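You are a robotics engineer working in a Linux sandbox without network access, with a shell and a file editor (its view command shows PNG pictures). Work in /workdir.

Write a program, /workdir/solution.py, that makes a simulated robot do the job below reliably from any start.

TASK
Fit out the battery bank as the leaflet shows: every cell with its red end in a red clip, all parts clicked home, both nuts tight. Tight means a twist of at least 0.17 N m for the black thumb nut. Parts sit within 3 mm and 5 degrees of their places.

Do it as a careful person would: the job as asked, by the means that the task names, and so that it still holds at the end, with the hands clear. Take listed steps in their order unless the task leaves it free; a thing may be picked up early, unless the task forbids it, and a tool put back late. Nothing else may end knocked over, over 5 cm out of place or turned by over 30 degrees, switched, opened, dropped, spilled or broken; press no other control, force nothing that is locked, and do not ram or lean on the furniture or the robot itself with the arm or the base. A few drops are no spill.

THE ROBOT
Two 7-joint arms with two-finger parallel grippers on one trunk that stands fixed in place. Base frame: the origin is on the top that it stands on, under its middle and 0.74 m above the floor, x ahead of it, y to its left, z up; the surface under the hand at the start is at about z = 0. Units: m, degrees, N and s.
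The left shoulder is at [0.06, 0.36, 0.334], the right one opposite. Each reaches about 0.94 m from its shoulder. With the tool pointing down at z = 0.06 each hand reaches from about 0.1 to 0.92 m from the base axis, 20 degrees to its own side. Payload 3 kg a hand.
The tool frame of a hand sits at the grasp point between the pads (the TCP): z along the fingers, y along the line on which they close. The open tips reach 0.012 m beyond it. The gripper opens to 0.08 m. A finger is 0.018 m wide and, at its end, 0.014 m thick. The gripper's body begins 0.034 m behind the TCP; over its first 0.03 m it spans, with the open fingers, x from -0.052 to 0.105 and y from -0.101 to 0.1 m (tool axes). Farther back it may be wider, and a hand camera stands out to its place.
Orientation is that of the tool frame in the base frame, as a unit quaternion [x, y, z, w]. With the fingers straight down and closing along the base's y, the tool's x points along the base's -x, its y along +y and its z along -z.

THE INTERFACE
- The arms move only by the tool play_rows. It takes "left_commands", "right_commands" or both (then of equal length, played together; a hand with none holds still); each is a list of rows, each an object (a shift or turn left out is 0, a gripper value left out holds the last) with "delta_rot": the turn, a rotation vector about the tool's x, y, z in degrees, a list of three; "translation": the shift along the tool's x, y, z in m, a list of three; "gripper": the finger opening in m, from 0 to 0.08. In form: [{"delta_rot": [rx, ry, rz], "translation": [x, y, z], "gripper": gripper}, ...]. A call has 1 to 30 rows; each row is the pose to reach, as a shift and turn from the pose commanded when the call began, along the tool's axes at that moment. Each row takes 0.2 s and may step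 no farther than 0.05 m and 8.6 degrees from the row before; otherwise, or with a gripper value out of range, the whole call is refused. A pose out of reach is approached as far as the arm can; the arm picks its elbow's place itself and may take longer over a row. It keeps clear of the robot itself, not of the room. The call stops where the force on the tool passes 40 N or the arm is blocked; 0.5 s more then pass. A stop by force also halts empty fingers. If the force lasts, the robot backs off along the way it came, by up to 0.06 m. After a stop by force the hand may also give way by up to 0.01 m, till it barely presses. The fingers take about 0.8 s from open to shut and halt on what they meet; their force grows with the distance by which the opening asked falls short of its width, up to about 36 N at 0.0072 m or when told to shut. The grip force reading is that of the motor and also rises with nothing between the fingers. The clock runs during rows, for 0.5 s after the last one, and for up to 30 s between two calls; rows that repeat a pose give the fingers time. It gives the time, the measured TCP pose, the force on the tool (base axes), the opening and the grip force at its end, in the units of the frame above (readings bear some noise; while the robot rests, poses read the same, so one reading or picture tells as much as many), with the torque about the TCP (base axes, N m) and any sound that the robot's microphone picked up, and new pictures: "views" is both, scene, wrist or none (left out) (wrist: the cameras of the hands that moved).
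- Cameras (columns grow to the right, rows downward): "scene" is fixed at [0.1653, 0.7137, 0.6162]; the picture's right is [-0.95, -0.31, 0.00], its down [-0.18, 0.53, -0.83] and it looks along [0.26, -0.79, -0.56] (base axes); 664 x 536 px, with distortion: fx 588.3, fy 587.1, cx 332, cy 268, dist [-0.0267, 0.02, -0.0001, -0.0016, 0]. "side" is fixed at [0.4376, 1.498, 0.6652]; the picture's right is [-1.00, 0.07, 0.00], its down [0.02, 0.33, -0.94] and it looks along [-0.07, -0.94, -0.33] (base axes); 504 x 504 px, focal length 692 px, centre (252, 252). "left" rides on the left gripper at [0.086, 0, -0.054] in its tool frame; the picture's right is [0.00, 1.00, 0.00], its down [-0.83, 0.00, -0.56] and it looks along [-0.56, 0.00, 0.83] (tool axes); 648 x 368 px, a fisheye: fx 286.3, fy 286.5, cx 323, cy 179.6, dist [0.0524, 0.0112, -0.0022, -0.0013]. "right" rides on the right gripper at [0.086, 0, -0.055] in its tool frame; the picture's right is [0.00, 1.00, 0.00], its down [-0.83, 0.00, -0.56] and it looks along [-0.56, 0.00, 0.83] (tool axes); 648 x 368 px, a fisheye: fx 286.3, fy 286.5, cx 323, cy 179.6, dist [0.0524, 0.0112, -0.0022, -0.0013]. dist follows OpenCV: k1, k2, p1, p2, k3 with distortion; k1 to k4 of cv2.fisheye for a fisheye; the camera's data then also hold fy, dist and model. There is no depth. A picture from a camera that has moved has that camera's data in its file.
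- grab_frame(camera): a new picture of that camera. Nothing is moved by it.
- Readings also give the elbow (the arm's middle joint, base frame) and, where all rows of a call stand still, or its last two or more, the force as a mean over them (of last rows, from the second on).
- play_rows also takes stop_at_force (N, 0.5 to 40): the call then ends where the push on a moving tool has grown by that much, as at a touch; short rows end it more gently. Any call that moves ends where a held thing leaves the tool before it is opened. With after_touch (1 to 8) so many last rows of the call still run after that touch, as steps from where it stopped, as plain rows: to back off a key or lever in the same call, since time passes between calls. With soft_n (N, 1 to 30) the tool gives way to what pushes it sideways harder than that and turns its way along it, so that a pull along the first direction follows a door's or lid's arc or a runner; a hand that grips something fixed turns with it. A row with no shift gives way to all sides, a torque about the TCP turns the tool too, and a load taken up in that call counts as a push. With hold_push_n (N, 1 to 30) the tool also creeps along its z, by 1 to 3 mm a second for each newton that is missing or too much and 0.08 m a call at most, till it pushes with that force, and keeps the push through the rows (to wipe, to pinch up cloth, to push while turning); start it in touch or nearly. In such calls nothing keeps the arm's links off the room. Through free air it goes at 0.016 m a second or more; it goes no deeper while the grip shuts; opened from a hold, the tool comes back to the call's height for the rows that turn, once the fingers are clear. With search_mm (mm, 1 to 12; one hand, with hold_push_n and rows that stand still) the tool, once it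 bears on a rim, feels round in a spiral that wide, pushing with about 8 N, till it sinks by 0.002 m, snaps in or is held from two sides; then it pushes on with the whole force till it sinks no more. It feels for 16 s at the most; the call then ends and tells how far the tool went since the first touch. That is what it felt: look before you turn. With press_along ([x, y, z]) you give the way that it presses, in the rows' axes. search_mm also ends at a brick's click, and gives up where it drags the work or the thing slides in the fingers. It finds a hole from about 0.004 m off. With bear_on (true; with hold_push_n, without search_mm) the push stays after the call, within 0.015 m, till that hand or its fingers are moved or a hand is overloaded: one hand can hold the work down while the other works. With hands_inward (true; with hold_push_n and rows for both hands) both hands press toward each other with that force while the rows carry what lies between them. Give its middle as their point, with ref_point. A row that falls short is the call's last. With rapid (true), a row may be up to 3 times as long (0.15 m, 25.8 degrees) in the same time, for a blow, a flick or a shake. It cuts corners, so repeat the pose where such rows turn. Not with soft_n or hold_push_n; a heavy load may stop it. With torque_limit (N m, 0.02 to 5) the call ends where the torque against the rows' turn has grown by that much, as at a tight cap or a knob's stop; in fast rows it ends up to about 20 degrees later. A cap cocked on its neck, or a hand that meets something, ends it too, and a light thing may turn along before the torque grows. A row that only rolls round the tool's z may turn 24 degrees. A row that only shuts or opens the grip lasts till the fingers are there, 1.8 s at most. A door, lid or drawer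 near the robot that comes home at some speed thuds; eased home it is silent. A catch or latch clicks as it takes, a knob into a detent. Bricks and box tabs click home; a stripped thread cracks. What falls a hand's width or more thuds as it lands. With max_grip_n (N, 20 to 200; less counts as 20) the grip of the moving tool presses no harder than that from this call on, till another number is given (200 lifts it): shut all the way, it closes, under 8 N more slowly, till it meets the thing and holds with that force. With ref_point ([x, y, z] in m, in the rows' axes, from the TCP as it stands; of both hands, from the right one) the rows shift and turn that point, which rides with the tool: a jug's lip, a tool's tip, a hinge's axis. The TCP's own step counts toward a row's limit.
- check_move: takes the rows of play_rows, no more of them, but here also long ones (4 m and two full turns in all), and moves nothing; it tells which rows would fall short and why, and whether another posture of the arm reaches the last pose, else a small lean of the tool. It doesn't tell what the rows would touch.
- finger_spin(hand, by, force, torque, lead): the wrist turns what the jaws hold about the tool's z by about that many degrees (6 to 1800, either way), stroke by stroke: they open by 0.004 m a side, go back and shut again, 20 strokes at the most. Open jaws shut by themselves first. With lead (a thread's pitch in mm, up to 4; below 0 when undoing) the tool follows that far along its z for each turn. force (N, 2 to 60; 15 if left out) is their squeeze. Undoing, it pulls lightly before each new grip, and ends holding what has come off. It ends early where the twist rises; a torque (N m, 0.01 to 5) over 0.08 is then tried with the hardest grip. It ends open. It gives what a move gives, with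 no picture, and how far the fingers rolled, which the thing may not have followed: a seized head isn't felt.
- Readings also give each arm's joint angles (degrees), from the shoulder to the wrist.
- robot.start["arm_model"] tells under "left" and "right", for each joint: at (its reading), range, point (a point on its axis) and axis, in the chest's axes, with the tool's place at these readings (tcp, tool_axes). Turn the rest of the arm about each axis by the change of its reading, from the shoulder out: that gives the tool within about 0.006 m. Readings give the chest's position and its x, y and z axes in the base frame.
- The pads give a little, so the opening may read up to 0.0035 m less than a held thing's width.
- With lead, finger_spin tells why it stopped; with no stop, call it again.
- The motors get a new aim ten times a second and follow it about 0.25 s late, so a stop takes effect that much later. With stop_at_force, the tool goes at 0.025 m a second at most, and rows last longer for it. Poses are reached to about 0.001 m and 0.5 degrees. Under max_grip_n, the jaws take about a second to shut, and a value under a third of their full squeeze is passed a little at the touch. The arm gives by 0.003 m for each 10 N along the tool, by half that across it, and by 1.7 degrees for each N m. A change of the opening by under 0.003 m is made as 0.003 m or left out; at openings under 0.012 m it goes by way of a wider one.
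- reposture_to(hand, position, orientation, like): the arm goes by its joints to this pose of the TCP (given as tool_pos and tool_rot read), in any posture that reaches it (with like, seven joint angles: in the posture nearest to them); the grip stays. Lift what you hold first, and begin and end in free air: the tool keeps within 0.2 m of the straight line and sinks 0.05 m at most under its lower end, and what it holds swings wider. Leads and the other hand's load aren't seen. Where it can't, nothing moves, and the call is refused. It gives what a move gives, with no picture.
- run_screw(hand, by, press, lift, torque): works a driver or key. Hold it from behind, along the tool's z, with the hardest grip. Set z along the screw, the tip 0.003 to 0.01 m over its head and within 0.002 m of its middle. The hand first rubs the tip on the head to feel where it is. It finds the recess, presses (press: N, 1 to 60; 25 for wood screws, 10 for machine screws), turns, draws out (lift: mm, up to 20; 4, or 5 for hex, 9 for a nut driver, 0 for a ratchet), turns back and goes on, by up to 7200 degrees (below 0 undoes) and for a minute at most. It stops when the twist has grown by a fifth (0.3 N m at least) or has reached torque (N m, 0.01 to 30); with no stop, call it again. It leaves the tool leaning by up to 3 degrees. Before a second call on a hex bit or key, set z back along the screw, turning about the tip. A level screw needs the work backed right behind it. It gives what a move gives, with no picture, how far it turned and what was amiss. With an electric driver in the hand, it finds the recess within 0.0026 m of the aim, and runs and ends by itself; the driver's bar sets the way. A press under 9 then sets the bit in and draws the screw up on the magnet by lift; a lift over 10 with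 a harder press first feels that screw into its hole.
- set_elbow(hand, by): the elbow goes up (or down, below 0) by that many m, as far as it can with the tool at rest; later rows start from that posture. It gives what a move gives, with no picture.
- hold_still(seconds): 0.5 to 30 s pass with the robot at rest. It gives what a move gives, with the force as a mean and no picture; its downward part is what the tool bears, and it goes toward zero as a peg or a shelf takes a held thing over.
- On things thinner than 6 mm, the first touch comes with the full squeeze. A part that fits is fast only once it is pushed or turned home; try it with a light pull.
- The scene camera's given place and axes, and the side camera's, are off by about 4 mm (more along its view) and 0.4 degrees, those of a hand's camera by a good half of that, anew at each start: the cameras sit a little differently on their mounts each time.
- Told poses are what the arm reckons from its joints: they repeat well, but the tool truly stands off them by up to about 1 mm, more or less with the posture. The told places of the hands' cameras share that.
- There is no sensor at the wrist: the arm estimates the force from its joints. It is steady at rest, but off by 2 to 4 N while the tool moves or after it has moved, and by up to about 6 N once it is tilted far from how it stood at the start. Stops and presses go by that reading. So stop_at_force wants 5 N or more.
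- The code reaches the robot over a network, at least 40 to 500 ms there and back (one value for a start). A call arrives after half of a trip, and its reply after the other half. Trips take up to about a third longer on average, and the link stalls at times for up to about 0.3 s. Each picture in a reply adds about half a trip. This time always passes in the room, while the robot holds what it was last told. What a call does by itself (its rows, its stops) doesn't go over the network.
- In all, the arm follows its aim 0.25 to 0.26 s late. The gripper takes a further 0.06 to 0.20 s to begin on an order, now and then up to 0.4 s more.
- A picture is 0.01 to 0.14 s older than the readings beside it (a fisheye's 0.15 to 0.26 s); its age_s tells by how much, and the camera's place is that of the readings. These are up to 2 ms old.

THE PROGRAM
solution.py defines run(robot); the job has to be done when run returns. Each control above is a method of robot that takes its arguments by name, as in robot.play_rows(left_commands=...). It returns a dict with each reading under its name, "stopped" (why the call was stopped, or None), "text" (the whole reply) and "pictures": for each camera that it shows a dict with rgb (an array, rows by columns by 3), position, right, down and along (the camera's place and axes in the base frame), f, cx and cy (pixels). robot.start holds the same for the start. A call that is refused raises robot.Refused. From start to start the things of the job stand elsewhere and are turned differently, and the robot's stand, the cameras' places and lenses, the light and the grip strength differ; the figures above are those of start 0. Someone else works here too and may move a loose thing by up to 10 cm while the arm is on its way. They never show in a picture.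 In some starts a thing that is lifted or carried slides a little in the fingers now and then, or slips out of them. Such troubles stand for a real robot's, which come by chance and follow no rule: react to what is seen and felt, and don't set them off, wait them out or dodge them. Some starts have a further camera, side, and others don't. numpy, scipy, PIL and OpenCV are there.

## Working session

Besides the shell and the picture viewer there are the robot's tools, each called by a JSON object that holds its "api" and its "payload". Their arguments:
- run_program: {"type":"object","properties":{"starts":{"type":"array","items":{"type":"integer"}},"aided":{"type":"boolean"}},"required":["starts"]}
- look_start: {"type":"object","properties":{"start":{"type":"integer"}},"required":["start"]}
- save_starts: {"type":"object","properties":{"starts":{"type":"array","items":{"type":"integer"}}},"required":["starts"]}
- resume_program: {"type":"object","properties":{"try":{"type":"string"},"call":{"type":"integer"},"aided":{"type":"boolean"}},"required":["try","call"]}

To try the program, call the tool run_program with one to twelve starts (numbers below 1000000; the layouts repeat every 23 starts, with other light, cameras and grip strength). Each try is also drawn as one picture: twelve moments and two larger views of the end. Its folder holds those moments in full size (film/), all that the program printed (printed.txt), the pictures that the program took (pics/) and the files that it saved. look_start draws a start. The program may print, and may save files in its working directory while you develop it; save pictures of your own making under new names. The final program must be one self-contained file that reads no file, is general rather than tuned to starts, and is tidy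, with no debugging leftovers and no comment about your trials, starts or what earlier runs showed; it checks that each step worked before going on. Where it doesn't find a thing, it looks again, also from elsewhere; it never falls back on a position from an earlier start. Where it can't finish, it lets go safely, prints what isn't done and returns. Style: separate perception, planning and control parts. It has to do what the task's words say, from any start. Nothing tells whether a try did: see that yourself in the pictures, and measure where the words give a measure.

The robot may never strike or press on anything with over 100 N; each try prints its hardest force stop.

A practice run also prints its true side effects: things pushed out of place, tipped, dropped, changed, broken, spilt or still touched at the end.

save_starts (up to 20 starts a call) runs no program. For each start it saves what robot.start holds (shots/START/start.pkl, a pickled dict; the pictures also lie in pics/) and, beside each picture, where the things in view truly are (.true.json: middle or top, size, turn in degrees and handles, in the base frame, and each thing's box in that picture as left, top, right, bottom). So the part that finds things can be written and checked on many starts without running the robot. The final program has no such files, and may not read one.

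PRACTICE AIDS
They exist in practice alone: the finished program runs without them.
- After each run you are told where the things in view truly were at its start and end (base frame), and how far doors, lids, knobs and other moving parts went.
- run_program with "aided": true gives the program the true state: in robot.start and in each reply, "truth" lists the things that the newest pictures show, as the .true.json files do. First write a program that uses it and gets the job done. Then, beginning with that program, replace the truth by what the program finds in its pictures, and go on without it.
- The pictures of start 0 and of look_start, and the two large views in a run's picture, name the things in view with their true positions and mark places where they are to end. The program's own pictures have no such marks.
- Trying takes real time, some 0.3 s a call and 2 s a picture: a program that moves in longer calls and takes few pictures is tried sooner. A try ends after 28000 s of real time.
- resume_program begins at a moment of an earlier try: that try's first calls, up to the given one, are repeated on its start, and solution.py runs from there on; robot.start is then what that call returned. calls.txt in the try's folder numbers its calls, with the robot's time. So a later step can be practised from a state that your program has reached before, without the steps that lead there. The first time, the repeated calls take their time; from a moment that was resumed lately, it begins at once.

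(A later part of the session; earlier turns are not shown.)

```bash
cd /workdir; cat src/40_kinematics.py src/42_clearance.py src/44_routes.py
```

```text
# ======================================================================================
# Planning: the arm and its clearance
# ======================================================================================

def spin(axis, angles):
    """Rotation matrices about the x (0) or z (2) axis for an array of angles in degrees."""
    a = np.radians(angles)
    i, j = (axis + 1) % 3, (axis + 2) % 3
    R = np.zeros(np.shape(a) + (3, 3))
    R[..., axis, axis] = 1
    R[..., i, i] = R[..., j, j] = np.cos(a)
    R[..., j, i] = np.sin(a)
    R[..., i, j] = -R[..., j, i]
    return R


class ArmModel:
    """Kinematics and bulk of one arm. The left arm is the mirror image of the right one."""

    # Per joint: offset, twist and rise (modified Denavit-Hartenberg), sign and zero of the reading.
    JOINTS = ((0, 0, 0, 1, 0), (0, -90, 0, 1, 0), (0, 90, 0.316, 1, 0), (0.0825, 90, 0, -1, 0),
              (-0.0825, -90, 0.384, 1, 0), (0, 90, 0, -1, 180), (0.088, 90, 0, 1, 45))
    TOOL = shift(z=0.207) @ turn(EZ, 135)
    # Balls that enclose the links: link, x, y, z, radius (mm). Link 0 is the foot.
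    BALLS = np.array([
        (0, 3, 0, -287, 69), (0, 3, 0, -245, 69), (0, 4, 0, -217, 67), (0, -70, 0, -290, 72),
        (1, 0, 0, -180, 62), (1, 0, 0, -135, 62), (1, 0, -22, -95, 60), (1, 0, -50, -50, 58),
        (1, 0, -72, 0, 59), (1, 0, -25, 0, 60),
        (2, 0, 0, 25, 60), (2, 0, 0, 72, 59), (2, 0, -50, 50, 58), (2, 0, -95, 22, 60),
        (2, 0, -135, 0, 60), (2, 0, -178, 0, 60),
        (3, 0, 0, -100, 60), (3, 10, 10, -58, 60), (3, 48, 38, -25, 58), (3, 82, 58, 0, 57),
        (3, 82, 20, 0, 58),
        (4, 0, 0, 20, 58), (4, 0, 0, 58, 57), (4, -35, 25, 38, 58), (4, -72, 58, 10, 60),
        (4, -82, 100, 0, 60),
        (5, 0, 0, -240, 58), (5, 0, 12, -200, 58), (5, 0, 50, -160, 44), (5, 0, 75, -122, 36),
        (5, 0, 87, -85, 34), (5, 0, 88, -48, 40), (5, 0, 82, 0, 50), (5, 0, 40, 0, 52),
        (6, 0, 0, 0, 52), (6, 45, 10, 5, 52), (6, 88, 42, 0, 50), (6, 88, 0, 0, 50),
        (6, 88, -35, 0, 48),
        (7, 0, 0, 75, 48), (7, 45, 45, 85, 34)], float)
    LINK = BALLS[:, 0].astype(int)
    RADIUS = BALLS[:, 4] * MM

    def __init__(self, start, hand):
        model = start["arm_model"][hand]
        self.limits = np.array(model["range"], float)
        self.shoulder = np.array(start["chest position"]) + model["point"][0]
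        self.mirror = np.array([1.0, -1.0 if hand == "left" else 1.0, 1.0])

    def forward(self, joints):
        """Tool frames (n, 4, 4) and ball centres (n, m, 3) for rows of joint angles."""
        joints = np.atleast_2d(joints)
        R = np.tile(np.eye(3), (len(joints), 1, 1))
        p = np.zeros((len(joints), 3))
        links = [(R, p)]
        for i, (offset, lean, rise, sign, zero) in enumerate(self.JOINTS):
            R = R @ spin(0, lean)
            p = p + R @ np.array([offset, 0, rise])
            R = R @ spin(2, sign * joints[:, i] + zero)
            links.append((R, p))
        balls = np.stack([links[k][1] + links[k][0] @ (ball[1:4] * MM)
                          for k, ball in zip(self.LINK, self.BALLS)], 1)
        tools = np.tile(np.eye(4), (len(joints), 1, 1))
        tools[:, :3, :3] = R @ self.TOOL[:3, :3] * np.outer(self.mirror, self.mirror)
        tools[:, :3, 3] = (p + R @ self.TOOL[:3, 3]) * self.mirror + self.shoulder
        return tools, balls * self.mirror + self.shoulder

    def tool(self, joints):
        return self.forward(joints)[0][0]

    def spare(self, joints):
        """Degrees left to the nearest joint limit."""
        return np.minimum(joints - self.limits[:, 0], self.limits[:, 1] - joints).min(-1)

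    def postures(self, tool, step=3.0, spare=3.0):
        """All postures that reach a tool frame, solved in closed form for a range of wrist rolls."""
        mirrored = frame((tool[:3, 3] - self.shoulder) * self.mirror,
                         tool[:3, :3] * np.outer(self.mirror, self.mirror)) @ inv(self.TOOL)
        q7 = np.arange(self.limits[6, 0] + spare, self.limits[6, 1] - spare, step)
        R = mirrored[:3, :3] @ spin(2, -(q7 + 45))
        wrist = mirrored[:3, 3] - self.JOINTS[6][0] * R[:, :, 0]
        R6 = R @ spin(0, -90)
        upper, lower = complex(-0.0825, -0.316), complex(-0.0825, 0.384)
        cosine = (abs(upper) ** 2 + abs(lower) ** 2 - (wrist ** 2).sum(1)) / (2 * abs(upper * lower))
        q4 = np.degrees(np.angle(lower / upper) % (2 * np.pi) - np.arccos(np.clip(cosine, -1, 1)))
        back = upper * np.exp(1j * np.radians(q4)) - lower
        seen = -np.einsum("nij,ni->nj", R6, wrist)
        sine = seen[:, 2] / (back.real + 1e-12)
        good = np.tile((abs(cosine) < 1) & (abs(sine) < 1), 2)
        q5 = np.degrees(np.arcsin(np.clip(sine, -1, 1)))
        q5 = np.r_[q5, 180 - q5][good]
        q4, q7, back, seen, R6 = (np.concatenate([v, v])[good] for v in (q4, q7, back, seen, R6))
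        t6 = np.degrees(np.arctan2(back.imag, back.real * np.cos(np.radians(q5)))
                        - np.arctan2(seen[:, 1], seen[:, 0]))
        R3 = R6 @ spin(2, -t6) @ spin(0, -90) @ spin(2, -q5) @ spin(0, 90) @ spin(2, q4) @ spin(0, -90)
        q1 = np.degrees(np.arctan2(R3[:, 1, 2], R3[:, 0, 2]))
        q2 = np.degrees(np.arccos(np.clip(R3[:, 2, 2], -1, 1)))
        q3 = np.degrees(np.arctan2(R3[:, 2, 1], -R3[:, 2, 0]))
        joints = np.r_[np.c_[q1, q2, q3, q4, q5, 180 - t6, q7],
                       np.c_[q1 + 180, -q2, q3 + 180, q4, q5, 180 - t6, q7]]
        joints = (joints - self.limits[:, 0]) % 360 + self.limits[:, 0]
        return joints[self.spare(joints) >= spare]

    def follow(self, joints, tools):
        """The joints along a row of tool frames, moving as little as can be; None if they run out."""
        path = []
        for tool in tools:
            for _ in range(6):
                frames = self.forward(joints + np.r_[np.zeros((1, 7)), np.eye(7) * 0.01])[0]
                error = untwist(inv(frames[0]) @ tool)
                if np.abs(error).max() < 3e-4:
                    break
                steps = inv(frames[0]) @ frames[1:]
                jacobian = np.c_[steps[:, :3, 3], steps[:, 2, 1], steps[:, 0, 2], steps[:, 1, 0]].T / 0.01
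                joints = joints + np.clip(np.linalg.lstsq(jacobian, error, rcond=None)[0], -15, 15)
            else:
                return None
            path.append(joints)
        return np.array(path) if self.spare(np.array(path)).min() > 1.0 else None


FINGER_REACH = 0.012
FULL_OPENING = 0.08
# The hand in its tool frame (mm): x, y and z spans, and the room that each piece wants round it.
# The fingers' pieces are given for one finger, with y from its pad.
HAND_PIECES = (((-19, 19), (-101, 101), (-60, -34), 4), ((-24, 24), (-101, 101), (-96, -55), 4),
               ((-54, -20), (-20, 20), (-88, -37), 4), ((72, 110), (-18, 18), (-82, -42), 4),
               ((20, 80), (-10, 10), (-100, -60), 4))
FINGER_PIECES = (((-9, 9), (0, 14), (-7, 12), 0), ((-9, 9), (2, 20), (-15, -7), 0.5),
                 ((-10.5, 10.5), (2, 26), (-34, -15), 0.5))
# The gaps that the robot keeps between its links, and between a link and a hand's boxes.
LINK_GUARD, HAND_GUARD = 0.022, 0.028
# The camera pole between the arms (base frame, mm).
POLE = [box_mm(np.eye(4), (-48, 48), (-48, 48), (0, 90)), box_mm(np.eye(4), (-112, 72), (-38, 38), (80, 115)),
        box_mm(shift(z=0.1) @ turn(EY, -12), (-28, 28), (-28, 28), (0, 560))]


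def hand_boxes(opening, grown=True):
    """The hand's boxes in its tool frame for one or many openings, as a rule grown by the room that they want."""
    spans = np.array([piece[:3] for piece in HAND_PIECES + FINGER_PIECES * 2], float) * MM
    room = np.array([piece[3] for piece in HAND_PIECES + FINGER_PIECES * 2]) * MM * grown
    side = np.repeat([0, 1, -1], [len(HAND_PIECES), len(FINGER_PIECES), len(FINGER_PIECES)])
    boxes = np.zeros(np.shape(opening) + (len(spans), 5, 3))
    boxes[..., :3, :] = np.eye(3)
    boxes[..., 3, :] = spans.mean(2)
    boxes[..., 3, 1] = side * (boxes[..., 3, 1] + np.asarray(opening)[..., None] / 2)
    boxes[..., 4, :] = np.diff(spans)[..., 0] / 2 + room[:, None]
    return boxes


def placed(boxes, frames):
    """Boxes (m, 5, 3) or (n, m, 5, 3) carried by frames (n, 4, 4)."""
    boxes = np.broadcast_to(boxes, (len(frames),) + np.shape(boxes)[-3:])
    out = boxes @ frames[:, None, :3, :3].swapaxes(-1, -2)
    out[..., 3, :] += frames[:, None, :3, 3]
    out[..., 4, :] = boxes[..., 4, :]
    return out


def point_gaps(points, boxes):
    """The distance from each point (..., 3) to each box (m, 5, 3); below 0 inside it."""
    axes = boxes[:, :3].reshape(-1, 3)
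    local = (points @ axes.T).reshape(points.shape[:-1] + (len(boxes), 3))
    over = np.abs(local - np.einsum("mij,mj->mi", boxes[:, :3], boxes[:, 3])) - boxes[:, 4]
    return np.sqrt((np.maximum(over, 0) ** 2).sum(-1)) + np.minimum(over.max(-1), 0)


def box_gaps(a, b):
    """For pairs of boxes: the widest gap along any separating axis; below 0 where they overlap."""
    R = a[:, :3] @ b[:, :3].swapaxes(1, 2)
    size = np.abs(R)
    t = np.einsum("nij,nj->ni", a[:, :3], b[:, 3] - a[:, 3])
    ha, hb = a[:, 4], b[:, 4]
    faces_a = np.abs(t) - ha - np.einsum("nij,nj->ni", size, hb)
    faces_b = np.abs(np.einsum("nij,ni->nj", R, t)) - hb - np.einsum("nij,ni->nj", size, ha)
    p, q = [1, 2, 0], [2, 0, 1]
    edges = (np.abs(t[:, q, None] * R[:, p] - t[:, p, None] * R[:, q])
             - ha[:, p, None] * size[:, q] - ha[:, q, None] * size[:, p]
             - hb[:, None, p] * size[:, :, q] - hb[:, None, q] * size[:, :, p])
    length = np.sqrt(np.maximum(1 - R ** 2, 0))
    edges = np.where(length > 0.05, edges / np.maximum(length, 0.05), -1)
    return np.maximum(np.maximum(faces_a.max(1), faces_b.max(1)), edges.max((1, 2)))


def least_gaps(movers, fixed, enough=0.03):
    """For each set of boxes (n, k, 5, 3): its least gap to any fixed box, up to the gap that is enough."""
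    gaps = np.full(len(movers), enough)
    if len(fixed) and len(movers):
        reach = np.linalg.norm(movers[..., 4, :], axis=-1)
        row, piece, other = np.nonzero(point_gaps(movers[..., 3, :], fixed) - reach[..., None] < enough)
        np.minimum.at(gaps, row, box_gaps(movers[row, piece], fixed[other]))
    return gaps


def floor_gaps(movers):
    """For each set of boxes: the height of its lowest corner."""
    return (movers[..., 3, 2] - (np.abs(movers[..., :3, 2]) * movers[..., 4, :]).sum(-1)).min(-1)


def ball_gaps(movers, centres, radii):
    """For each set of boxes (n, k, 5, 3): its least gap to balls (m, 3) or to its own balls (n, m, 3)."""
    local = (centres[..., None, :, :] - movers[..., 3:4, :]) @ movers[..., :3, :].swapaxes(-1, -2)
    over = np.maximum(np.abs(local) - movers[..., 4:5, :], 0)
    return (np.sqrt((over ** 2).sum(-1)) - radii).min((1, 2))


def foot_boxes(model):
    under = frame(model.shoulder * [1, 1, 0])
    return [box_mm(under, (-155, 20), (-96, 96), (0, 22)), box_mm(under, (0, 60), (-62, 62), (0, 22))]


class Space:
    """What one arm has to keep clear of: boxes, and the balls of the other arm."""

    LINK_ROOM = 0.008
    MOVING = ArmModel.LINK >= 2
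    TRUNK, FOREARM = ArmModel.LINK <= 2, ArmModel.LINK >= 5
    BEHIND_WRIST = (ArmModel.LINK <= 4) | ((ArmModel.LINK == 5) & (ArmModel.BALLS[:, 3] < -60))

    def __init__(self, model, boxes, balls=np.zeros((0, 4))):
        self.model, self.balls = model, balls
        self.boxes = np.array(list(boxes) + POLE + foot_boxes(model))
        self.bench = self.boxes[:len(boxes)]
        tops = self.boxes[:, 3, 2] + (np.abs(self.boxes[:, :3, 2]) * self.boxes[:, 4]).sum(1)
        self.tall = self.boxes[tops > 0.045]

    def beside(self, model, joints, load):
        """This space with another arm standing in it; load is that arm's boxes in its tool frame."""
        tools, balls = model.forward(joints)
        space = Space(self.model, list(placed(load, tools)[0]) + foot_boxes(model), np.c_[balls[0], model.RADIUS])
        space.bench = self.bench
        space.boxes, space.tall = np.r_[self.boxes, space.boxes], np.r_[self.tall, space.tall]
        return space

    @staticmethod
    def guarded(gaps, guard):
        """The robot refuses to bring its bodies closer than a guard; beyond that, a little room is worth much."""
        return 4 * (gaps - guard)

    def hand_room(self, tools, load, enough=0.03, robot=True):
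        """The clearance of a hand's boxes (in its tool frame) at each of the tool frames."""
        movers = placed(load, tools)
        room = np.minimum(least_gaps(movers, self.boxes if robot else self.bench, enough), floor_gaps(movers))
        if robot and len(self.balls):
            room = np.minimum(room, self.guarded(ball_gaps(movers, self.balls[:, :3], self.balls[:, 3]), HAND_GUARD))
        return room

    def link_room(self, joints, load):
        """The clearance of the arm's links, and of the hand from the arm itself, for each posture."""
        tools, balls = self.model.forward(joints)
        radius = self.model.RADIUS
        centres, size = balls[:, self.MOVING], radius[self.MOVING]
        room = (np.minimum(point_gaps(centres, self.tall).min(2), centres[..., 2] - 0.045) - size).min(1) - self.LINK_ROOM
        apart = np.linalg.norm(balls[:, self.TRUNK, None] - balls[:, None, self.FOREARM], axis=-1)
        gaps = (apart - radius[self.TRUNK, None] - radius[self.FOREARM]).min((1, 2))
        if len(self.balls):
            apart = np.linalg.norm(centres[:, :, None] - self.balls[:, :3], axis=-1)
            gaps = np.minimum(gaps, (apart - size[:, None] - self.balls[:, 3]).min((1, 2)))
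        own = ball_gaps(placed(load, tools), balls[:, self.BEHIND_WRIST], radius[self.BEHIND_WRIST])
        return np.min([room, self.guarded(gaps, LINK_GUARD), self.guarded(own, HAND_GUARD)], 0)

    def room(self, joints, load):
        return np.minimum(self.link_room(joints, load), self.hand_room(self.model.forward(joints)[0], load))


def surroundings(board, leaflet):
    """The boxes of the walls, of the things nearby and of the leaflet, or of all the room that it may stand in."""
    half = LEAFLET_WIDTH / 2 + 5
    stand, width = (board @ shift(0.225, -0.05), half + 110) if leaflet is None else (leaflet, half)
    return [box_mm(board, *zone) for zone in KEEP_OUT] + [
        box_mm(stand @ turn(EY, LEAFLET_LEAN), (-3, 160), (-width, width), (0, LEAFLET_HEIGHT + 4))]


READY = np.array([0.0, -45, 0, 135, 0, 90, 0])
# How far the hand may move for one degree of each joint (m), and the seconds that a degree costs.
LEVERS = np.radians([0.7, 0.7, 0.5, 0.5, 0.25, 0.25, 0.13])
PACE = np.array([1.0, 1.0, 1.0, 1.0, 0.7, 0.7, 0.6]) / 25


def effort(a, b):
    """A measure of how long the arm takes from one posture to another."""
    steps = np.abs(np.subtract(b, a)) * PACE
    return steps.max(-1) + 0.15 * steps.sum(-1)


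class Router:
    """Finds a way through free air as postures to be passed on straight lines in joint space."""

    ROOM = 0.018

    def __init__(self, space, load, start, goal, random):
        self.space, self.load, self.ends = space, load, np.array([start, goal])
        self.end_room = space.room(self.ends, load) - 0.002
        self.random = random

    def free(self, joints):
        """Whether all these postures have room; near its ends a way may have as little as they have."""
        away = np.abs(joints[:, None] - self.ends) @ LEVERS
        wanted = np.minimum((self.end_room + 0.08 * away).min(1), self.ROOM)
        return (self.space.room(joints, self.load) >= wanted).all()

    def clear(self, a, b):
        line = np.linspace(a, b, int(np.abs(b - a) @ LEVERS / 0.025) + 3)[1:]
        return self.free(line[len(line) // 2 % 7::7]) and self.free(line)

    def route(self, straight=True):
        start, goal = self.ends
        way = [start, goal] if straight and self.clear(start, goal) else self.over_one() or self.grown()
        return way and self.hops(way)

    def over_one(self):
        """A way over one posture, drawn from the middle of the straight way toward the ready posture."""
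        start, goal = self.ends
        middles = start + (goal - start) * self.random.random((60, 1))
        pull = self.random.random((60, 1)) * np.array([0.3, 1, 1, 1, 0.7, 0.7, 0])
        middles += (READY - middles) * pull + self.random.normal(size=(60, 7)) * 12
        middles = middles[self.space.model.spare(middles) > 6]
        middles = middles[self.space.room(middles, self.load) > 1.5 * self.ROOM]
        for middle in sorted(middles, key=lambda q: effort(start, q) + effort(q, goal))[:25]:
            if self.clear(start, middle) and self.clear(middle, goal):
                return [start, middle, goal]
        return None

    def grown(self):
        """A way found by two random trees that grow toward each other."""
        trees = [[[self.ends[0]]], [[self.ends[1]]]]
        low, high = self.space.model.limits.T

        def grow(tree, target, limit):
            branch = min(tree, key=lambda way: effort(way[-1], target))
            tip = branch[-1] + (target - branch[-1]) * min(1, limit / (effort(branch[-1], target) + 1e-9))
            if not self.clear(branch[-1], tip):
                return None
            tree.append(branch + [tip])
            return tree[-1]

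        for attempt in range(300):
            side = attempt % 2
            centre = READY if attempt % 3 == 0 else trees[side][self.random.integers(len(trees[side]))][-1]
            target = np.clip(centre + self.random.normal(size=7) * 35, low + 6, high - 6)
            mine = grow(trees[side], target, self.random.uniform(0.4, 2.5))
            other = mine and grow(trees[1 - side], mine[-1], np.inf)
            if other:
                return self.shortened((mine + other[-2::-1])[::1 - 2 * side])
        return None

    def shortened(self, way):
        kept, at = [way[0]], 0
        while at < len(way) - 1:
            at = next(k for k in range(len(way) - 1, at, -1) if k == at + 1 or self.clear(way[at], way[k]))
            kept.append(way[at])
        return kept

    def hops(self, way):
        """The way's postures after the first, with more put in where the tool would swing wide or dip."""
        hops = []
        for a, b in zip(way, way[1:]):
            points = self.space.model.forward(np.linspace(a, b, 13))[0][:, :3, 3]
            swing = np.linalg.norm(points - np.linspace(points[0], points[-1], 13), axis=1).max()
            if swing > 0.15 or points[:, 2].min() < points[[0, -1], 2].min() - 0.03:
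                hops += self.hops([a, (a + b) / 2, b])
            else:
                hops.append(b)
        return hops
```

```bash
cd /workdir; cat src/46_grasps.py src/48_plans.py src/48_tips.py
```

```text
# ======================================================================================
# Planning: grasps
# ======================================================================================

class Grasps:
    """Ways to pinch a part: tool frames in the part's frame, with the width and the weakness of each."""

    BITES = (4, 5.5, 7.5, 10, 13, 17)

    def __init__(self, frames, widths, costs):
        self.frames, self.widths, self.costs = np.reshape(frames, (-1, 4, 4)), np.array(widths), np.array(costs)

    def __getitem__(self, chosen):
        return Grasps(self.frames[chosen], self.widths[chosen], self.costs[chosen])

    @staticmethod
    @functools.cache
    def of(kind):
        rows = []
        for axis, middle, size in kind.pinches:
            half, closing = np.array(size) / 2, np.eye(3)[axis]
            for angle, side in itertools.product(range(0, 360, 15), (1, -1)):
                ahead = turn(closing, angle)[:3, :3] @ np.roll(closing, 1)
                across = np.cross(closing, ahead)
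                for aside in (0, -6, 6, -13, 13, -22, 22):
                    if abs(aside) > max(np.abs(across) @ half - 7, 0):
                        continue
                    ends = (np.array([-half, half]) - aside * across) / np.where(np.abs(ahead) < 1e-9, 1e-9, ahead)
                    enter, leave = ends.min(0).max(), ends.max(0).min()
                    for bite in Grasps.BITES:
                        if enter < leave and bite <= leave - enter + 7:
                            point = middle + aside * across + (enter + bite - FINGER_REACH / MM) * ahead
                            cost = abs(aside) / 12 + 0.12 * abs(bite - min(13, leave - enter + 3))
                            rows.append((aimed(point * MM, ahead, side * closing), size[axis] * MM, cost))
        grasps = Grasps(*zip(*rows))
        hands = placed(hand_boxes(grasps.widths + 0.001), grasps.frames)
        grasps = grasps[least_gaps(hands, np.array(kind.shape.boxes(np.eye(4))), 0.001) > 0]
        twins = kind.twins[:max(len(kind.twins) // 2, 1)]
        return Grasps(twins[:, None] @ grasps.frames, np.tile(grasps.widths, len(twins)), np.tile(grasps.costs, len(twins)))


def swept(boxes, length):
    """The room that a hand's boxes take while it backs away along its z."""
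    boxes = boxes.copy()
    boxes[..., 3, 2] -= length / 2
    boxes[..., 4, 2] += length / 2
    return boxes


def loaded(kind, grasp, width):
    """The boxes of a hand and of the part that it holds, in the tool frame."""
    return np.r_[hand_boxes(width), kind.shape.boxes(inv(grasp))]


def lean_of(tools):
    """The degrees by which tools lean from pointing straight down."""
    return np.degrees(np.arccos(np.clip(-tools[..., 2, 2], -1, 1)))


def bearing_of(T):
    """A key that is the same for frames that are turned alike."""
    return tuple(np.round(T[:3, 1:3].ravel() * 12 + 0.1).astype(int))
# ======================================================================================
# Planning: from where a part is to its place
# ======================================================================================

HANDS = ("left", "right")
OTHER = {"left": "right", "right": "left"}


class Hold:
    """One hand's grasp on a part at one spot, and the straight way that the hand comes and goes by."""

    def __init__(self, hand, grasp, width, cost=0.0, tool=None, opening=None, ways=(), seats=False):
        self.hand, self.grasp, self.width, self.cost = hand, grasp, width, cost
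        self.tool, self.opening, self.ways, self.seats = tool, opening, ways, seats
        self.way = self.path = self.stroke = None

    @property
    def hover(self):
        return moved(self.tool, self.way)

    def family(self):
        """Holds of one family are so alike that the arm reaches all of them or none."""
        return self.tool is not None and (self.hand, self.seats, bearing_of(self.tool))


class Planner:
    """Chooses grasps and postures that bring one part to its place, by way of the other hand if need be."""

    HOVER = 0.05
    SEAT_HOVER = 0.04
    PASS_OPENING = 0.011

    def __init__(self, models, boxes, joints, kind, place, barred=()):
        self.models, self.joints, self.kind, self.place = models, joints, kind, place
        self.alone = {hand: Space(models[hand], boxes) for hand in HANDS}
        self.spaces = {hand: self.alone[hand].beside(models[OTHER[hand]], READY, hand_boxes(FULL_OPENING))
                       for hand in HANDS}
        self.grasps = Grasps.of(kind)
        self.unreached, self.barred = set(barred), barred

    def widest(self, tools, widths, spares, room):
        """For each tool frame: the first of the openings beyond the part's width that has room, else 0."""
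        openings = np.zeros(len(tools))
        for spare in spares:
            todo = np.flatnonzero((openings == 0) & (widths + spares[-1] <= FULL_OPENING))
            wide = np.minimum(widths[todo] + spare, FULL_OPENING)
            fits = self.spaces["right"].hand_room(tools[todo], hand_boxes(wide), 0.003, False) > room
            openings[todo[fits]] = wide[fits]
        return openings

    def picks(self, pose):
        """The holds on a part that lies at this pose, best first."""
        tools = pose @ self.grasps.frames
        keep = (lean_of(tools) < 66) & (np.abs(tools[:, 2, 1]) < 0.6)
        keep[keep] = floor_gaps(placed(hand_boxes(self.grasps.widths[keep]), tools[keep])) > 0.0008
        grasps, tools = self.grasps[keep], tools[keep]
        openings = self.widest(tools, grasps.widths, (0.016, 0.010, 0.0065, 0.004), 0.0006)
        costs = (grasps.costs + (lean_of(tools) / 35) ** 2 + 4 * np.abs(tools[:, 2, 1])
                 + 60 * (0.016 - openings + grasps.widths))
        return [Hold(hand, grasps.frames[k], grasps.widths[k], costs[k], tools[k], openings[k],
                     (EZ * self.HOVER, unit(EZ * 0.5 - tools[k, :3, 2]) * self.HOVER))
                for k in np.argsort(costs) if openings[k] for hand in HANDS]

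    def seatings(self, grasps, twins):
        """The ways to put the part in its place with these grasps: grasp number, tool, opening and cost."""
        tools = (self.place @ twins)[:, None] @ grasps.frames
        slant = np.abs(tools[..., 2, 1])
        off_middle = np.linalg.norm((tools[..., :3, 3] + 0.006 * tools[..., :3, 2] - self.place[:3, 3])[..., :2], axis=-1)
        allowed = ((lean_of(tools) < (4 if self.kind is NUT else 38)) & (off_middle < 0.016)
                   & (slant < (0.2 if len(twins) > 1 or self.kind is not CELL else 0.01)) & (slant < slant.min(0) + 0.02))
        index = np.nonzero(allowed)[1]
        grasps, tools = grasps[index], tools[allowed]
        openings = self.widest(tools, grasps.widths, (0.010, 0.006, 0.0025), 0.0002)
        costs = (grasps.costs + (lean_of(tools) / 18) ** 2 + 100 * off_middle[allowed]
                 + 30 * (0.010 - openings + grasps.widths))
        return [(index[k], tools[k], openings[k], costs[k]) for k in np.argsort(costs) if openings[k]]

    def seat(self, hand, grasp, width, tool, opening, cost):
        return Hold(hand, grasp, width, cost, tool, opening, (EZ * self.SEAT_HOVER,), seats=True)

    def seat_holds(self):
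        return [self.seat(hand, self.grasps.frames[k], self.grasps.widths[k], *rest)
                for k, *rest in self.seatings(self.grasps, self.kind.twins[:1]) for hand in HANDS]

    def posture_costs(self, hand, postures, room):
        """What speaks against each posture: a long way, joints near their ends, a straight elbow, little room."""
        return (0.25 * effort(self.joints[hand], postures) + 0.15 * effort(READY, postures)
                + 0.12 * np.maximum(16 - self.models[hand].spare(postures), 0)
                + 0.04 * np.maximum(70 - postures[:, 3], 0) + 40 * np.maximum(0.03 - room, 0))

    def straight_path(self, space, hold, load):
        """The cost and the postures of coming to a hold by one of its ways, or None."""
        model = space.model
        postures = model.postures(hold.tool, 1.5, 5)
        postures = postures[postures[:, 3] > 40]
        if not len(postures):
            return None
        postures = postures[np.argsort(self.posture_costs(hold.hand, postures, 1))]
        postures = postures[np.unique(np.geomspace(1, len(postures), 40).round().astype(int)) - 1]
        room = space.link_room(postures, load)
        costs = self.posture_costs(hold.hand, postures, room)
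        order = [k for k in np.argsort(costs) if room[k] > 0.002]
        for way in hold.ways if order else ():
            tools = np.array([moved(hold.tool, way * share) for share in np.linspace(0, 1, 5)])
            if space.hand_room(tools, load).min() < 0:
                continue
            for k in order[:7:3]:
                paths = [model.follow(postures[k], row) for row in (tools, hold.stroke) if row is not None]
                if all(p is not None and p[:, 3].min() > 36 and space.link_room(p, load).min() > 0 for p in paths):
                    return costs[k], way, paths[0][::-1]
        return None

    def reaches(self, hold):
        """Whether the arm can come to a hold on the bench; the hold then has its path."""
        if hold.tool is None or hold.path is not None:
            return True
        if hold.family in self.unreached:
            return False
        space, load = self.spaces[hold.hand], hand_boxes(hold.opening)
        found = self.straight_path(space, hold, load)
        if found and self.kind is NUT and hold.seats:
            rolls = np.tile(found[2][-1], (17, 1))
            rolls[:, 6] = np.linspace(*space.model.limits[6], 17)
            found = found if space.room(rolls, load).min() > 0 else None
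        if not found:
            self.unreached.add(hold.family)
            return False
        hold.cost += 0.4 * found[0]
        hold.way, hold.path = found[1:]
        return True

    def passable(self, giver, frames, widths):
        """For each of the grasps: the clearance of the two hands while it takes the part from the giver."""
        back = inv(giver.grasp)
        coming = placed(swept(hand_boxes(np.minimum(widths + self.PASS_OPENING, FULL_OPENING)), self.HOVER), back @ frames)
        room = least_gaps(coming, hand_boxes(giver.width), 0.006)
        fit = room > 0
        leaving = swept(hand_boxes(min(giver.width + self.PASS_OPENING, FULL_OPENING)), self.HOVER)
        room[fit] = np.minimum(room[fit], least_gaps(placed(hand_boxes(widths[fit]), back @ frames[fit]), leaving, 0.006))
        return room

    def meeting(self, giver, taker):
        """Where two hands pass the part: the giver's and the taker's hold there, with their paths."""
        first, second = (giver, taker) if giver.hand == "left" else (taker, giver)
        a, b = first.grasp[:3, 2], second.grasp[:3, 2]
        if a @ b > 0.9:
            return None
        own = aimed(self.kind.middle, a + b + 1e-3 * first.grasp[:3, 0], b - a)
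        found = []
        for height, ahead, side, roll, yaw, lean in MEETING_SPOTS:
            pose = (shift(ahead, side, height) @ turn(EZ, yaw) @ turn(EX, lean) @ turn(EY, 180 + roll) @ inv(own))
            holds = [Hold(h.hand, h.grasp, h.width, tool=pose @ h.grasp, opening=min(h.width + self.PASS_OPENING, FULL_OPENING),
                          ways=(-(pose @ h.grasp)[:3, 2] * self.HOVER,)) for h in (giver, taker)]
            if any(h.family in self.barred or self.alone[h.hand].hand_room(h.tool[None], loaded(self.kind, h.grasp, h.opening))[0] < 0.025
                   for h in holds):
                continue
            paths = [self.straight_path(self.spaces[giver.hand], holds[0], hand_boxes(holds[0].opening))]
            if paths[0]:
                space = self.alone[taker.hand].beside(self.models[giver.hand], paths[0][2][-1], np.zeros((0, 5, 3)))
                paths.append(self.straight_path(space, holds[1], hand_boxes(holds[1].opening)))
            if all(paths):
                for hold, (_, hold.way, hold.path) in zip(holds, paths):
                    hold.cost = paths[0][0] + paths[1][0]
                found.append(holds)
                if len(found) == 3:
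                    break
        return min(found, key=lambda holds: holds[0].cost, default=None)

    def direct(self, starts):
        """The best two holds by which the hand that has the part puts it in its place."""
        grasps = Grasps([s.grasp for s in starts], [s.width for s in starts], [s.cost for s in starts])
        found = {}
        for k, *rest in self.seatings(grasps, self.kind.twins):
            start = starts[k]
            seat = self.seat(start.hand, start.grasp, start.width, *rest)
            if found and (len(found) > 7 or rest[-1] > min(cost for cost, _ in found.values()) - 0.3):
                break
            if (start.family, seat.family) not in found and self.reaches(start) and self.reaches(seat):
                found[start.family, seat.family] = seat.cost + start.cost - grasps.costs[k], [start, seat]
        return min(found.values(), key=lambda c: c[0], default=(0, None))[1]

    def passed_on(self, giver):
        """The best seat hold that can take the part from this hold, with the cost of doing so."""
        seats = [s for s in self.seat_holds if s.hand != giver.hand and s.family not in self.unreached]
        frames = (self.kind.twins[:, None] @ np.reshape([s.grasp for s in seats], (-1, 4, 4))).reshape(-1, 4, 4)
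        seats = seats * len(self.kind.twins)
        room = self.passable(giver, frames, np.array([s.width for s in seats]))
        costs = np.array([s.cost for s in seats]) + 250 * (0.006 - room)
        for k in np.argsort(costs):
            if room[k] > 0.001 and self.reaches(seats[k]):
                seat = copy.copy(seats[k])
                seat.grasp = frames[k]
                return costs[k], seat
        return None

    def chains(self, starts, middles):
        """Chains with one pass from hand to hand, or with two over one of the middle grasps; best first."""
        found, tried = [], 0
        for start in starts:
            if tried > 40 or (found and start.cost > min(found, key=lambda c: c[0])[0] - 1.5):
                break
            inserter = start.hand if middles else OTHER[start.hand]
            if not any(s.hand == inserter and self.reaches(s) for s in self.seat_holds) or not self.reaches(start):
                continue
            tried += 1
            routes = [(start.cost, [start])]
            if middles:
                room = self.passable(start, middles.frames, middles.widths)
                costs = middles.costs + 250 * (0.006 - room)
                best = {bearing_of(middles.frames[k]): k for k in np.argsort(-costs) if room[k] > 0.001}
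                routes = [(start.cost + costs[k], [start, Hold(OTHER[start.hand], middles.frames[k], middles.widths[k])])
                          for k in sorted(best.values(), key=costs.__getitem__)[:14]]
            for cost, holds in routes:
                last = self.passed_on(holds[-1])
                if last:
                    found.append((cost + last[0], holds + [last[1]]))
            if middles and len(found) > 3:
                break
        return [holds for _, holds in sorted(found, key=lambda c: c[0])]

    def plan(self, starts):
        """The holds from one of these on to the part's place, and the first meeting of the hands, if any."""
        holds = self.direct(starts) if starts else None
        if holds:
            return holds, None
        for middles in (None, self.grasps[self.grasps.costs < 1.3]):
            for holds in self.chains(starts, middles)[:8]:
                meeting = self.meeting(holds[0], holds[1])
                if meeting:
                    return holds, meeting
        return None, None


# Spots for passing a part, nearest first: height, x and y (m), then roll, yaw and lean (degrees).
MEETING_SPOTS = sorted(itertools.product((0.19, 0.24, 0.3), (0.38, 0.45), (0.0, -0.1, 0.1), (0, -35, 35, 70, -70), (0, -25, 25), (0, -20, 20)),
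                       key=lambda s: 12 * s[0] + 4 * abs(s[1] - 0.38) + 6 * abs(s[2]) + (abs(s[3]) + 2 * abs(s[4]) + 2 * abs(s[5])) / 80)[:150]


# ======================================================================================
# Planning: work with the shut fingertips, and setting a part down
# ======================================================================================

@functools.cache
def fingertip_frames():
    """Tool frames that have the lowest edge of the shut fingertips at the origin; the most upright first."""
    frames = []
    for lean, yaw in itertools.product((0, 15, 30, 45), range(0, 360, 15)):
        for axis in (EY, -EY, EX, -EX) if lean else (EY,):
            T = turn(EZ, yaw) @ turn(EY, 180) @ turn(axis, lean)
            frames.append(T @ frame(np.r_[np.sign(T[2, :2].round(6)) * (9, 14) * MM, -FINGER_REACH]))
    return np.array(frames)


def top_of(thing):
    """The point of a part's upper side that lies over its middle."""
    over = thing.spot + EZ * 0.1
    return over - EZ * ray_depths(over, -EZ[None], np.array(thing.boxes(["body"])), np.zeros((0, 4))).min()


def touch_on(planner, thing, stroke=np.zeros(3)):
    """A hold that sets the shut fingertips on top of a part, from which they can make this stroke and lift off."""
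    load, tools = hand_boxes(0.0), frame(top_of(thing)) @ fingertip_frames()
    shifts = np.r_[np.linspace(0 * stroke, stroke, int(np.linalg.norm(stroke) / 0.012) + 2), [stroke + EZ * planner.HOVER]]
    along = np.array([frame(offset) for offset in shifts]) @ tools[:, None]
    room = planner.alone["right"].hand_room(along.reshape(-1, 4, 4), load, 0.004, False).reshape(len(tools), -1).min(1)
    found = []
    for k in np.argsort(lean_of(tools) / 15 - 400 * room, kind="stable"):
        for hand in HANDS if room[k] > 0.0008 else ():
            hold = Hold(hand, None, 0.0, lean_of(tools[k]) / 15 - 400 * room[k], tools[k], 0.0, (EZ * planner.HOVER,))
            hold.stroke = along[k]
            way = hold.family not in planner.barred and planner.straight_path(planner.spaces[hand], hold, load)
            if way:
                hold.cost, hold.way, hold.path = hold.cost + 0.4 * way[0], *way[1:]
                found.append(hold)
        if len(found) > 7:
            break
    return min(found, key=lambda hold: hold.cost, default=None)


def crampedness(planner, boxes, frames):
    """For a part's boxes carried by each frame: its gap to other things, and how badly a hand gets at it there."""
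    movers = placed(boxes, frames)
    space = planner.spaces["right"]
    spots = movers[:, 0, 3]
    gaps = least_gaps(movers, np.r_[planner.alone["left"].boxes, planner.alone["right"].boxes[len(space.bench):]])
    tall = point_gaps(spots * [1, 1, 0] + EZ * 0.05, space.tall).min(1)
    reach = np.min([np.linalg.norm((spots - model.shoulder)[:, :2], axis=1) for model in planner.models.values()], 0)
    return gaps, (3 * np.maximum(1 - gaps / 0.026, 0) + 2 * np.maximum(1 - tall / 0.11, 0)
                  + 12 * np.maximum(1 - reach / 0.31, 0) + 12 * np.maximum(reach / 0.7 - 1, 0))


def drag_of(planner, thing):
    """A hold that draws a part over the bench, out to where it can be grasped; None if there is no such."""
    lengths = np.r_[0, 3, 7, 12:220:8] * MM
    bearings = np.radians(np.arange(0, 360, 7.5))
    shifts = np.c_[np.cos(bearings), np.sin(bearings), 0 * bearings][:, None] * lengths[:, None]
    gaps, cramped = crampedness(planner, np.array(thing.boxes()), np.array([frame(s) for s in shifts.reshape(-1, 3)]))
    gaps, cramped = gaps.reshape(shifts.shape[:2]), cramped.reshape(shifts.shape[:2])
    free = np.logical_and.accumulate(gaps > min(gaps[0, 0], 0.002) - 0.001, 1) & (lengths > 0.01)
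    if thing.kind is CELL:
        free &= np.abs(unit(shifts) @ thing.pose[:3, 1]) > 0.93
    costs = np.where(free, cramped + lengths / 0.15, np.inf)
    tried, fallback = [], None
    for index in np.argsort(costs, axis=None):
        stroke = shifts.reshape(-1, 3)[index]
        if len(tried) == 10 or costs.flat[index] == np.inf:
            break
        if all(np.linalg.norm(stroke - other) > 0.03 for other in tried):
            tried.append(stroke)
            hold = touch_on(planner, thing, stroke)
            trial = copy.copy(planner)
            trial.unreached = set()
            if hold and trial.plan(trial.picks(moved(thing.pose, stroke)))[0]:
                return hold
            fallback = fallback or hold
    return fallback


def rest_for(planner, held, random):
    """A hold at which the hand, pointing down, sets what it has on an open part of the bench."""
    down = turn(EY, 180)
    height = -planner.kind.shape.lowest(down @ inv(held.grasp))
    spots = planner.place[:3, 3] * [1, 1, 0] + random.uniform(-0.35, 0.35, (600, 3)) * [1, 1, 0] + EZ * max(height, 0.0135)
    tools = np.array([frame(spot) @ turn(EZ, yaw) @ down for spot, yaw in zip(spots, random.integers(0, 24, len(spots)) * 15)])
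    gaps, cramped = crampedness(planner, np.array(planner.kind.shape.boxes(inv(held.grasp))), tools)
    for k in np.argsort(cramped)[:60]:
        hold = Hold(held.hand, held.grasp, held.width, 0, tools[k], min(held.width + 0.012, FULL_OPENING), (EZ * planner.HOVER,))
        way = gaps[k] > 0.003 and planner.straight_path(planner.spaces[held.hand], hold, hand_boxes(hold.opening))
        if way:
            hold.way, hold.path = way[1:]
            return hold
    return None
```

```bash
cd /workdir; cat src/49_viewpoints.py src/50_control.py src/52_crew.py src/54_finding.py
```

```text
# ======================================================================================
# Planning: where to look from
# ======================================================================================

def in_sight(target, eyes, boxes, balls, width=0.012):
    """Whether a target is in free sight of each eye, past boxes and balls."""
    shares = np.geomspace(0.12, 0.9, 12)[:, None]
    points = target + (eyes[:, None] - target) * shares
    free = (point_gaps(points, boxes).min(2) > width * shares[:, 0]).all(1)
    if len(balls):
        free &= (np.linalg.norm(points[:, :, None] - balls[:, :3], axis=-1) - balls[:, 3]).min((1, 2)) > width
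    return free


def viewpoint(space, mount, load, joints, target, distance, rise, earlier, random):
    """A posture from which a hand camera sees the target, unlike the earlier cameras; with its cost.

    distance (m) and rise (degrees) tell how far off and how high above the target the camera should be.
    """
    count = 500
    bearing = random.uniform(0, 2 * np.pi, count)
    rises = np.radians(np.clip(rise + random.normal(size=count) * 11, 28, 89))
    toward = np.c_[np.cos(bearing) * np.cos(rises), np.sin(bearing) * np.cos(rises), np.sin(rises)]
    stretch = np.exp(np.abs(random.normal(size=count)) * 0.4)
    eyes = target + toward * (distance * stretch)[:, None]
    askew = random.uniform(-1, 1, (count, 2)) * [11, 24]
    across = unit(np.cross(random.normal(size=(count, 3)), toward))
    cameras = np.tile(np.eye(4), (count, 1, 1))
    cameras[:, :3, :3] = (np.stack([across, np.cross(across, toward), -toward], 2)
                          @ Rotation.from_euler("xy", askew - [3, 0], degrees=True).as_matrix())
    cameras[:, :3, 3] = eyes
    tools = cameras @ inv(mount)
    costs = 5 * np.log(stretch) + ((np.degrees(rises) - rise) / 16) ** 2 + (lean_of(tools) / 60) ** 2
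    for camera in earlier:
        apart = np.degrees(np.arccos(np.clip(toward @ unit(camera[:3, 3] - target), -1, 1)))
        rolled = np.degrees(np.arccos(np.clip(cameras[:, :3, 0] @ camera[:3, 0], -1, 1)))
        costs += 5 * np.maximum(1 - apart / (1.5 * (90 - rise) + 5), 0) + np.maximum(1 - rolled / 90, 0)
    usable = (space.hand_room(tools, load) > 0.022) & in_sight(target, eyes, space.boxes, space.balls)
    found = []
    for k in [k for k in np.argsort(costs) if usable[k]]:
        postures = space.model.postures(tools[k], 4, 8)
        postures = postures[postures[:, 3] > 42]
        trouble = 0.45 * effort(joints, postures) + 0.15 * effort(READY, postures)
        found += [(costs[k] + trouble[i], postures[i], k) for i in np.argsort(trouble)[:7:3]]
        if len(found) > 150:
            break
    for cost, posture, k in sorted(found, key=lambda f: f[0]):
        own = np.c_[space.model.forward(posture)[1][0], space.model.RADIUS][ArmModel.LINK < 6]
        if space.link_room(posture, load)[0] > 0.02 and in_sight(target, eyes[k:k + 1], space.boxes, own)[0]:
            return cost, posture
    return np.inf, None


# ======================================================================================
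# Control: one arm
# ======================================================================================

class Trouble(Exception):
    """A step did not go as it should."""


def as_list(values):
    return [float(v) for v in values]


class Arm:
    """One arm with its hand and camera. Poses are in the frame that both arms share."""

    def __init__(self, robot, hand):
        self.robot, self.hand = robot, hand
        self.model = ArmModel(robot.start, hand)
        self.offset, self.correction = np.zeros(3), np.eye(4)
        self.part = self.hold = None
        self.sounds = ""
        self.read(robot.start)
        self.mount = inv(self.told) @ View(robot.start["pictures"][hand]).told

    def read(self, reply, aim=None):
        """Takes in a reply. The arm stands off the pose that it aims at only while it presses on something."""
        hand = self.hand
        self.told = frame(reply[hand + "_tool_pos"], Rotation.from_quat(reply[hand + "_tool_rot"]).as_matrix())
        self.joints, self.width = np.array(reply[hand + "_joint angles"]), reply[hand + "_width"]
        self.force, self.stopped = np.array(reply[hand + "_ft_force"]), reply.get("stopped")
        self.sounds += str(reply.get("heard") or "")
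        self.aim = aim if aim is not None and not self.stopped and np.linalg.norm(self.force) > 5 else self.told
        return reply

    @property
    def pose(self):
        return moved(self.told, self.offset)

    @property
    def part_pose(self):
        return self.pose @ inv(self.hold.grasp)

    @property
    def load(self):
        """The boxes of the hand and of what it holds, in the tool frame."""
        return loaded(self.part, self.hold.grasp, self.width) if self.part else hand_boxes(self.width)

    def grips(self, width):
        """Whether the shut fingers are as far apart as a thing of this width keeps them."""
        return -0.004 < self.width - width < 0.002

    def hop(self, joints):
        """Goes to a posture by the joints; tells whether the robot took the order."""
        aim = moved(self.model.tool(joints), -self.offset)
        try:
            self.read(self.robot.reposture_to(hand=self.hand, position=as_list(aim[:3, 3]), like=as_list(joints),
                                              orientation=as_list(Rotation.from_matrix(aim[:3, :3]).as_quat())))
        except self.robot.Refused:
            return False
        return True

    def play(self, steps, opening=None, **options):
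        """Plays rows given as twists from the present aim; tells why they were stopped, if they were."""
        rows = [{"translation": as_list(step[:3]), "delta_rot": as_list(np.degrees(step[3:]))} for step in steps]
        if opening is not None:
            rows[0]["gripper"] = float(opening)
        aim = None if "hold_push_n" in options else self.aim @ twist(steps[-1])
        self.read(self.robot.play_rows(**{self.hand + "_commands": rows}, **options), aim)
        return self.stopped

    def line(self, *legs, **options):
        """Moves the tool along straight legs, each a pose and a speed (m/s); tells why it stopped short, if it did."""
        poses = [self.aim]
        for tool, speed in legs:
            start, step = poses[-1], untwist(inv(poses[-1]) @ moved(tool, -self.offset))
            count = int(max(np.linalg.norm(step[:3]) / (0.2 * speed), np.linalg.norm(step[3:]) / 0.07, 0.05) + 0.95)
            poses += [start @ twist(step * (k + 1) / count) for k in range(count)]
        for first in range(1, len(poses), 30):
            if self.play([untwist(inv(self.aim) @ pose) for pose in poses[first:first + 30]], **options):
                break
        return self.stopped

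    def grip(self, opening):
        self.play([np.zeros(6)], opening)

    def feel_for_hole(self, reach, push):
        """Bears straight down and feels round in a spiral till what the hand holds sinks in."""
        self.play([np.zeros(6)] * 3, hold_push_n=push, search_mm=reach / MM, press_along=as_list(-self.told[2, :3]))

    def spin(self, degrees, torque, pitch):
        """Turns what the jaws hold along a thread; returns how far the fingers rolled."""
        reply = self.robot.finger_spin(hand=self.hand, by=degrees, force=15, torque=torque, lead=np.sign(degrees) * pitch / MM)
        return self.read(reply).get("fingers rolled", 0)

    def look(self):
        view = View(self.robot.grab_frame(camera=self.hand)["pictures"][self.hand], self.hand)
        view.place(self.correction, self.offset)
        return view


# ======================================================================================
# Control: both arms over the bench
# ======================================================================================

class Crew:
    """Moves the two arms, one at a time, clear of each other and of what stands on the bench."""

    def __init__(self, robot):
        self.arms = {hand: Arm(robot, hand) for hand in HANDS}
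        self.models = {hand: arm.model for hand, arm in self.arms.items()}
        self.feet = POLE + [b for model in self.models.values() for b in foot_boxes(model)]
        self.bench = None
        self.random = np.random.default_rng(1)

    def other(self, arm):
        return self.arms[OTHER[arm.hand]]

    def space(self, arm, other_joints=None):
        """The room for free moves; they pass over the height of any loose part, seen or not."""
        other, bench = self.other(arm), self.bench
        boxes = bench.obstacles() + [box_mm(bench.board, *WORK_AREA, (0, TALLEST_PART))] if bench else []
        return Space(arm.model, boxes).beside(other.model, other.joints if other_joints is None else other_joints, other.load)

    def travel(self, arm, goal):
        """Takes an arm through free air to a posture."""
        space = self.space(arm)
        for attempt in range(8):
            router = Router(space, arm.load, arm.joints, goal, self.random)
            hops = router.route(straight=attempt < 2)
            if hops is None and attempt > 0:
                break
            for hop in hops or ():
                if not router.clear(arm.joints, hop) or not arm.hop(hop):
                    break
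                if arm.stopped:
                    raise Trouble(f"the {arm.hand} arm was stopped on its way: {arm.stopped}")
                if hop is hops[-1]:
                    return
        raise Trouble(f"the {arm.hand} arm has no way to where it is needed")

    def park(self, arm):
        if np.abs(arm.joints - READY)[:6].max() > 4:
            self.travel(arm, np.r_[READY[:6], np.clip(arm.joints[6], -45, 45)])

    def look_at(self, target, distance, rise, earlier=(), hands=HANDS):
        """Takes a picture of a spot from a new side, with whichever hand gets there best."""
        for _ in range(3):
            options = []
            for arm in (self.arms[hand] for hand in hands):
                cost, posture = viewpoint(self.space(arm, READY), arm.mount, arm.load, arm.joints, target, distance, rise,
                                          [view.pose for view in earlier], self.random)
                if posture is not None:
                    options.append((cost + 0.45 * effort(np.r_[self.other(arm).joints[:6], 0], READY), posture, arm))
            if options:
                _, posture, arm = min(options, key=lambda option: option[0])
                with contextlib.suppress(Trouble):
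                    self.park(self.other(arm))
                    self.travel(arm, posture)
                    return self.look(arm)
        return None

    def look(self, arm):
        """A picture from where the hand is, with what is known to stand in its way."""
        view = arm.look()
        view.hands = [b for a in self.arms.values()
                      for b in placed(hand_boxes(a.hold.width + 0.005 if a.part else a.width, False), a.pose[None])[0]]
        view.balls = np.concatenate([np.c_[a.model.forward(a.joints)[1][0], ArmModel.RADIUS][ArmModel.LINK < (7 if a is arm else 8)]
                                     for a in self.arms.values()])
        if self.bench:
            self.bench.furnish(view)
        return view


# ======================================================================================
# Control: looking for things
# ======================================================================================

class Finder:
    """Takes the hand cameras to where the bench wants looking at."""

    LOOKOUT = np.array([18.0, -33, 0, 126, 0, 121, 10])
    # Spots round the board (its frame, mm) from over which the whole bench is seen.
    SURVEY = [(-170, 150), (170, 130), (-190, -150), (160, -180), (-120, -440), (170, -440)]

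    def __init__(self, crew):
        self.crew = crew

    @property
    def bench(self):
        return self.crew.bench

    def look_at(self, spot, distance, rise, earlier=(), hands=HANDS):
        """A list of one picture of the bench round a spot, or an empty one if no camera gets there."""
        view = self.crew.look_at(np.r_[spot[:2], max(spot[2] + 0.022, 0.045)], distance, rise, earlier, hands)
        return [view] if view else []

    def take_bearings(self):
        """Finds the board and the leaflet, learns how the cameras sit, and takes stock of the parts."""
        crew, views = self.crew, []
        for arm in crew.arms.values():
            crew.park(arm)
        for swing in (0, 25, -35, 0):
            for arm in crew.arms.values():
                if swing:
                    crew.park(crew.other(arm))
                crew.travel(arm, self.LOOKOUT + swing * np.eye(7)[0])
                views.append(crew.look(arm))
            board = find_board(views)
            if board is not None and self.calibrate_on(board, views):
                break
        else:
            raise Trouble("the board is nowhere to be seen")
        self.bench.spot_leaflet(views)
        for x, y in self.SURVEY:
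            views += self.look_at(apply(self.bench.board, (x * MM, y * MM, 0)), 0.27, 78)
        self.bench.spot_leaflet(views)
        for view in views:
            self.bench.take_in(view)
        self.bench.take_stock()

    def calibrate_on(self, board, views):
        """Adds pictures of the board's marks to the views and sets both arms right by them; tells whether that worked."""
        crew = self.crew
        crew.bench, close = Bench(board, crew.feet), []
        for hand in HANDS:
            own = []
            for distance, rise in ((0.26, 75), (0.17, 62), (0.17, 62), (0.17, 62)):
                own += self.look_at(board[:3, 3], distance, rise, own, (hand,))
            close += own
        board, hands, counts = calibrate(views + close, board, {hand: arm.mount for hand, arm in crew.arms.items()})
        views += close
        if min(counts.values()) < 12:
            return False
        self.bench.board = board
        for hand, arm in crew.arms.items():
            arm.correction, arm.offset = hands[hand]
        for view in views:
            view.place(*hands[view.hand])
        return True

    def inspect(self, thing):
        """Looks at a loose thing from close by till it is plain how it lies; returns it as now known, or None."""
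        bench, views, found = self.bench, [], None
        for count in range(1, 6):
            for view in self.look_at(thing.spot, 0.13, 55, views):
                bench.take_in(view)
                views.append(view)
                if count > 1 and not shows(view, found or thing):
                    views, found = [view], None
            if views and (count >= thing.kind.looks or count == 1):
                found = bench.identify(thing.kind.colour, (found or thing).spot, views[-3:], True)
                if not found or (len(views) >= found.kind.looks and found.lead > 100):
                    break
        bench.loose.remove(thing)
        if not found:
            self.look_round(thing.spot)
            return None
        bench.loose = [other for other in bench.loose if other not in bench.clashes(found)] + [found]
        bench.review(found, views[-3:])
        return found

    def look_round(self, spot):
        """Takes stock anew round a spot where things have changed."""
        bench, views = self.bench, []
        bench.forget(spot, 0.13)
        for _ in range(2):
            for view in self.look_at(spot, 0.24, 76, views):
                bench.take_in(view)
                views.append(view)
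        bench.take_stock(region=bench.around(spot, 0.16))

    def find(self, kind):
        """A loose part of this kind, seen from close by."""
        bench, sweeps = self.bench, 0
        for _ in range(60):
            likely = [thing for thing in bench.loose
                      if thing.kind is kind or (thing.kind.colour == kind.colour and not thing.inspected)]
            if likely:
                thing = self.inspect(max(likely, key=lambda t: (t.kind is kind, t.credence)))
                if thing and thing.kind is kind:
                    return thing
                continue
            spot, want = bench.least_known(kind.colour)
            if want < 0.08:
                if sweeps == 2:
                    break
                sweeps += 1
                bench.forget(spot, np.inf)
            for view in self.look_at(spot, 0.24 - 0.03 * sweeps, 76 - 12 * sweeps):
                bench.take_in(view)
            bench.take_stock([kind.colour])
        raise Trouble(f"no {kind.name} is to be found")
```

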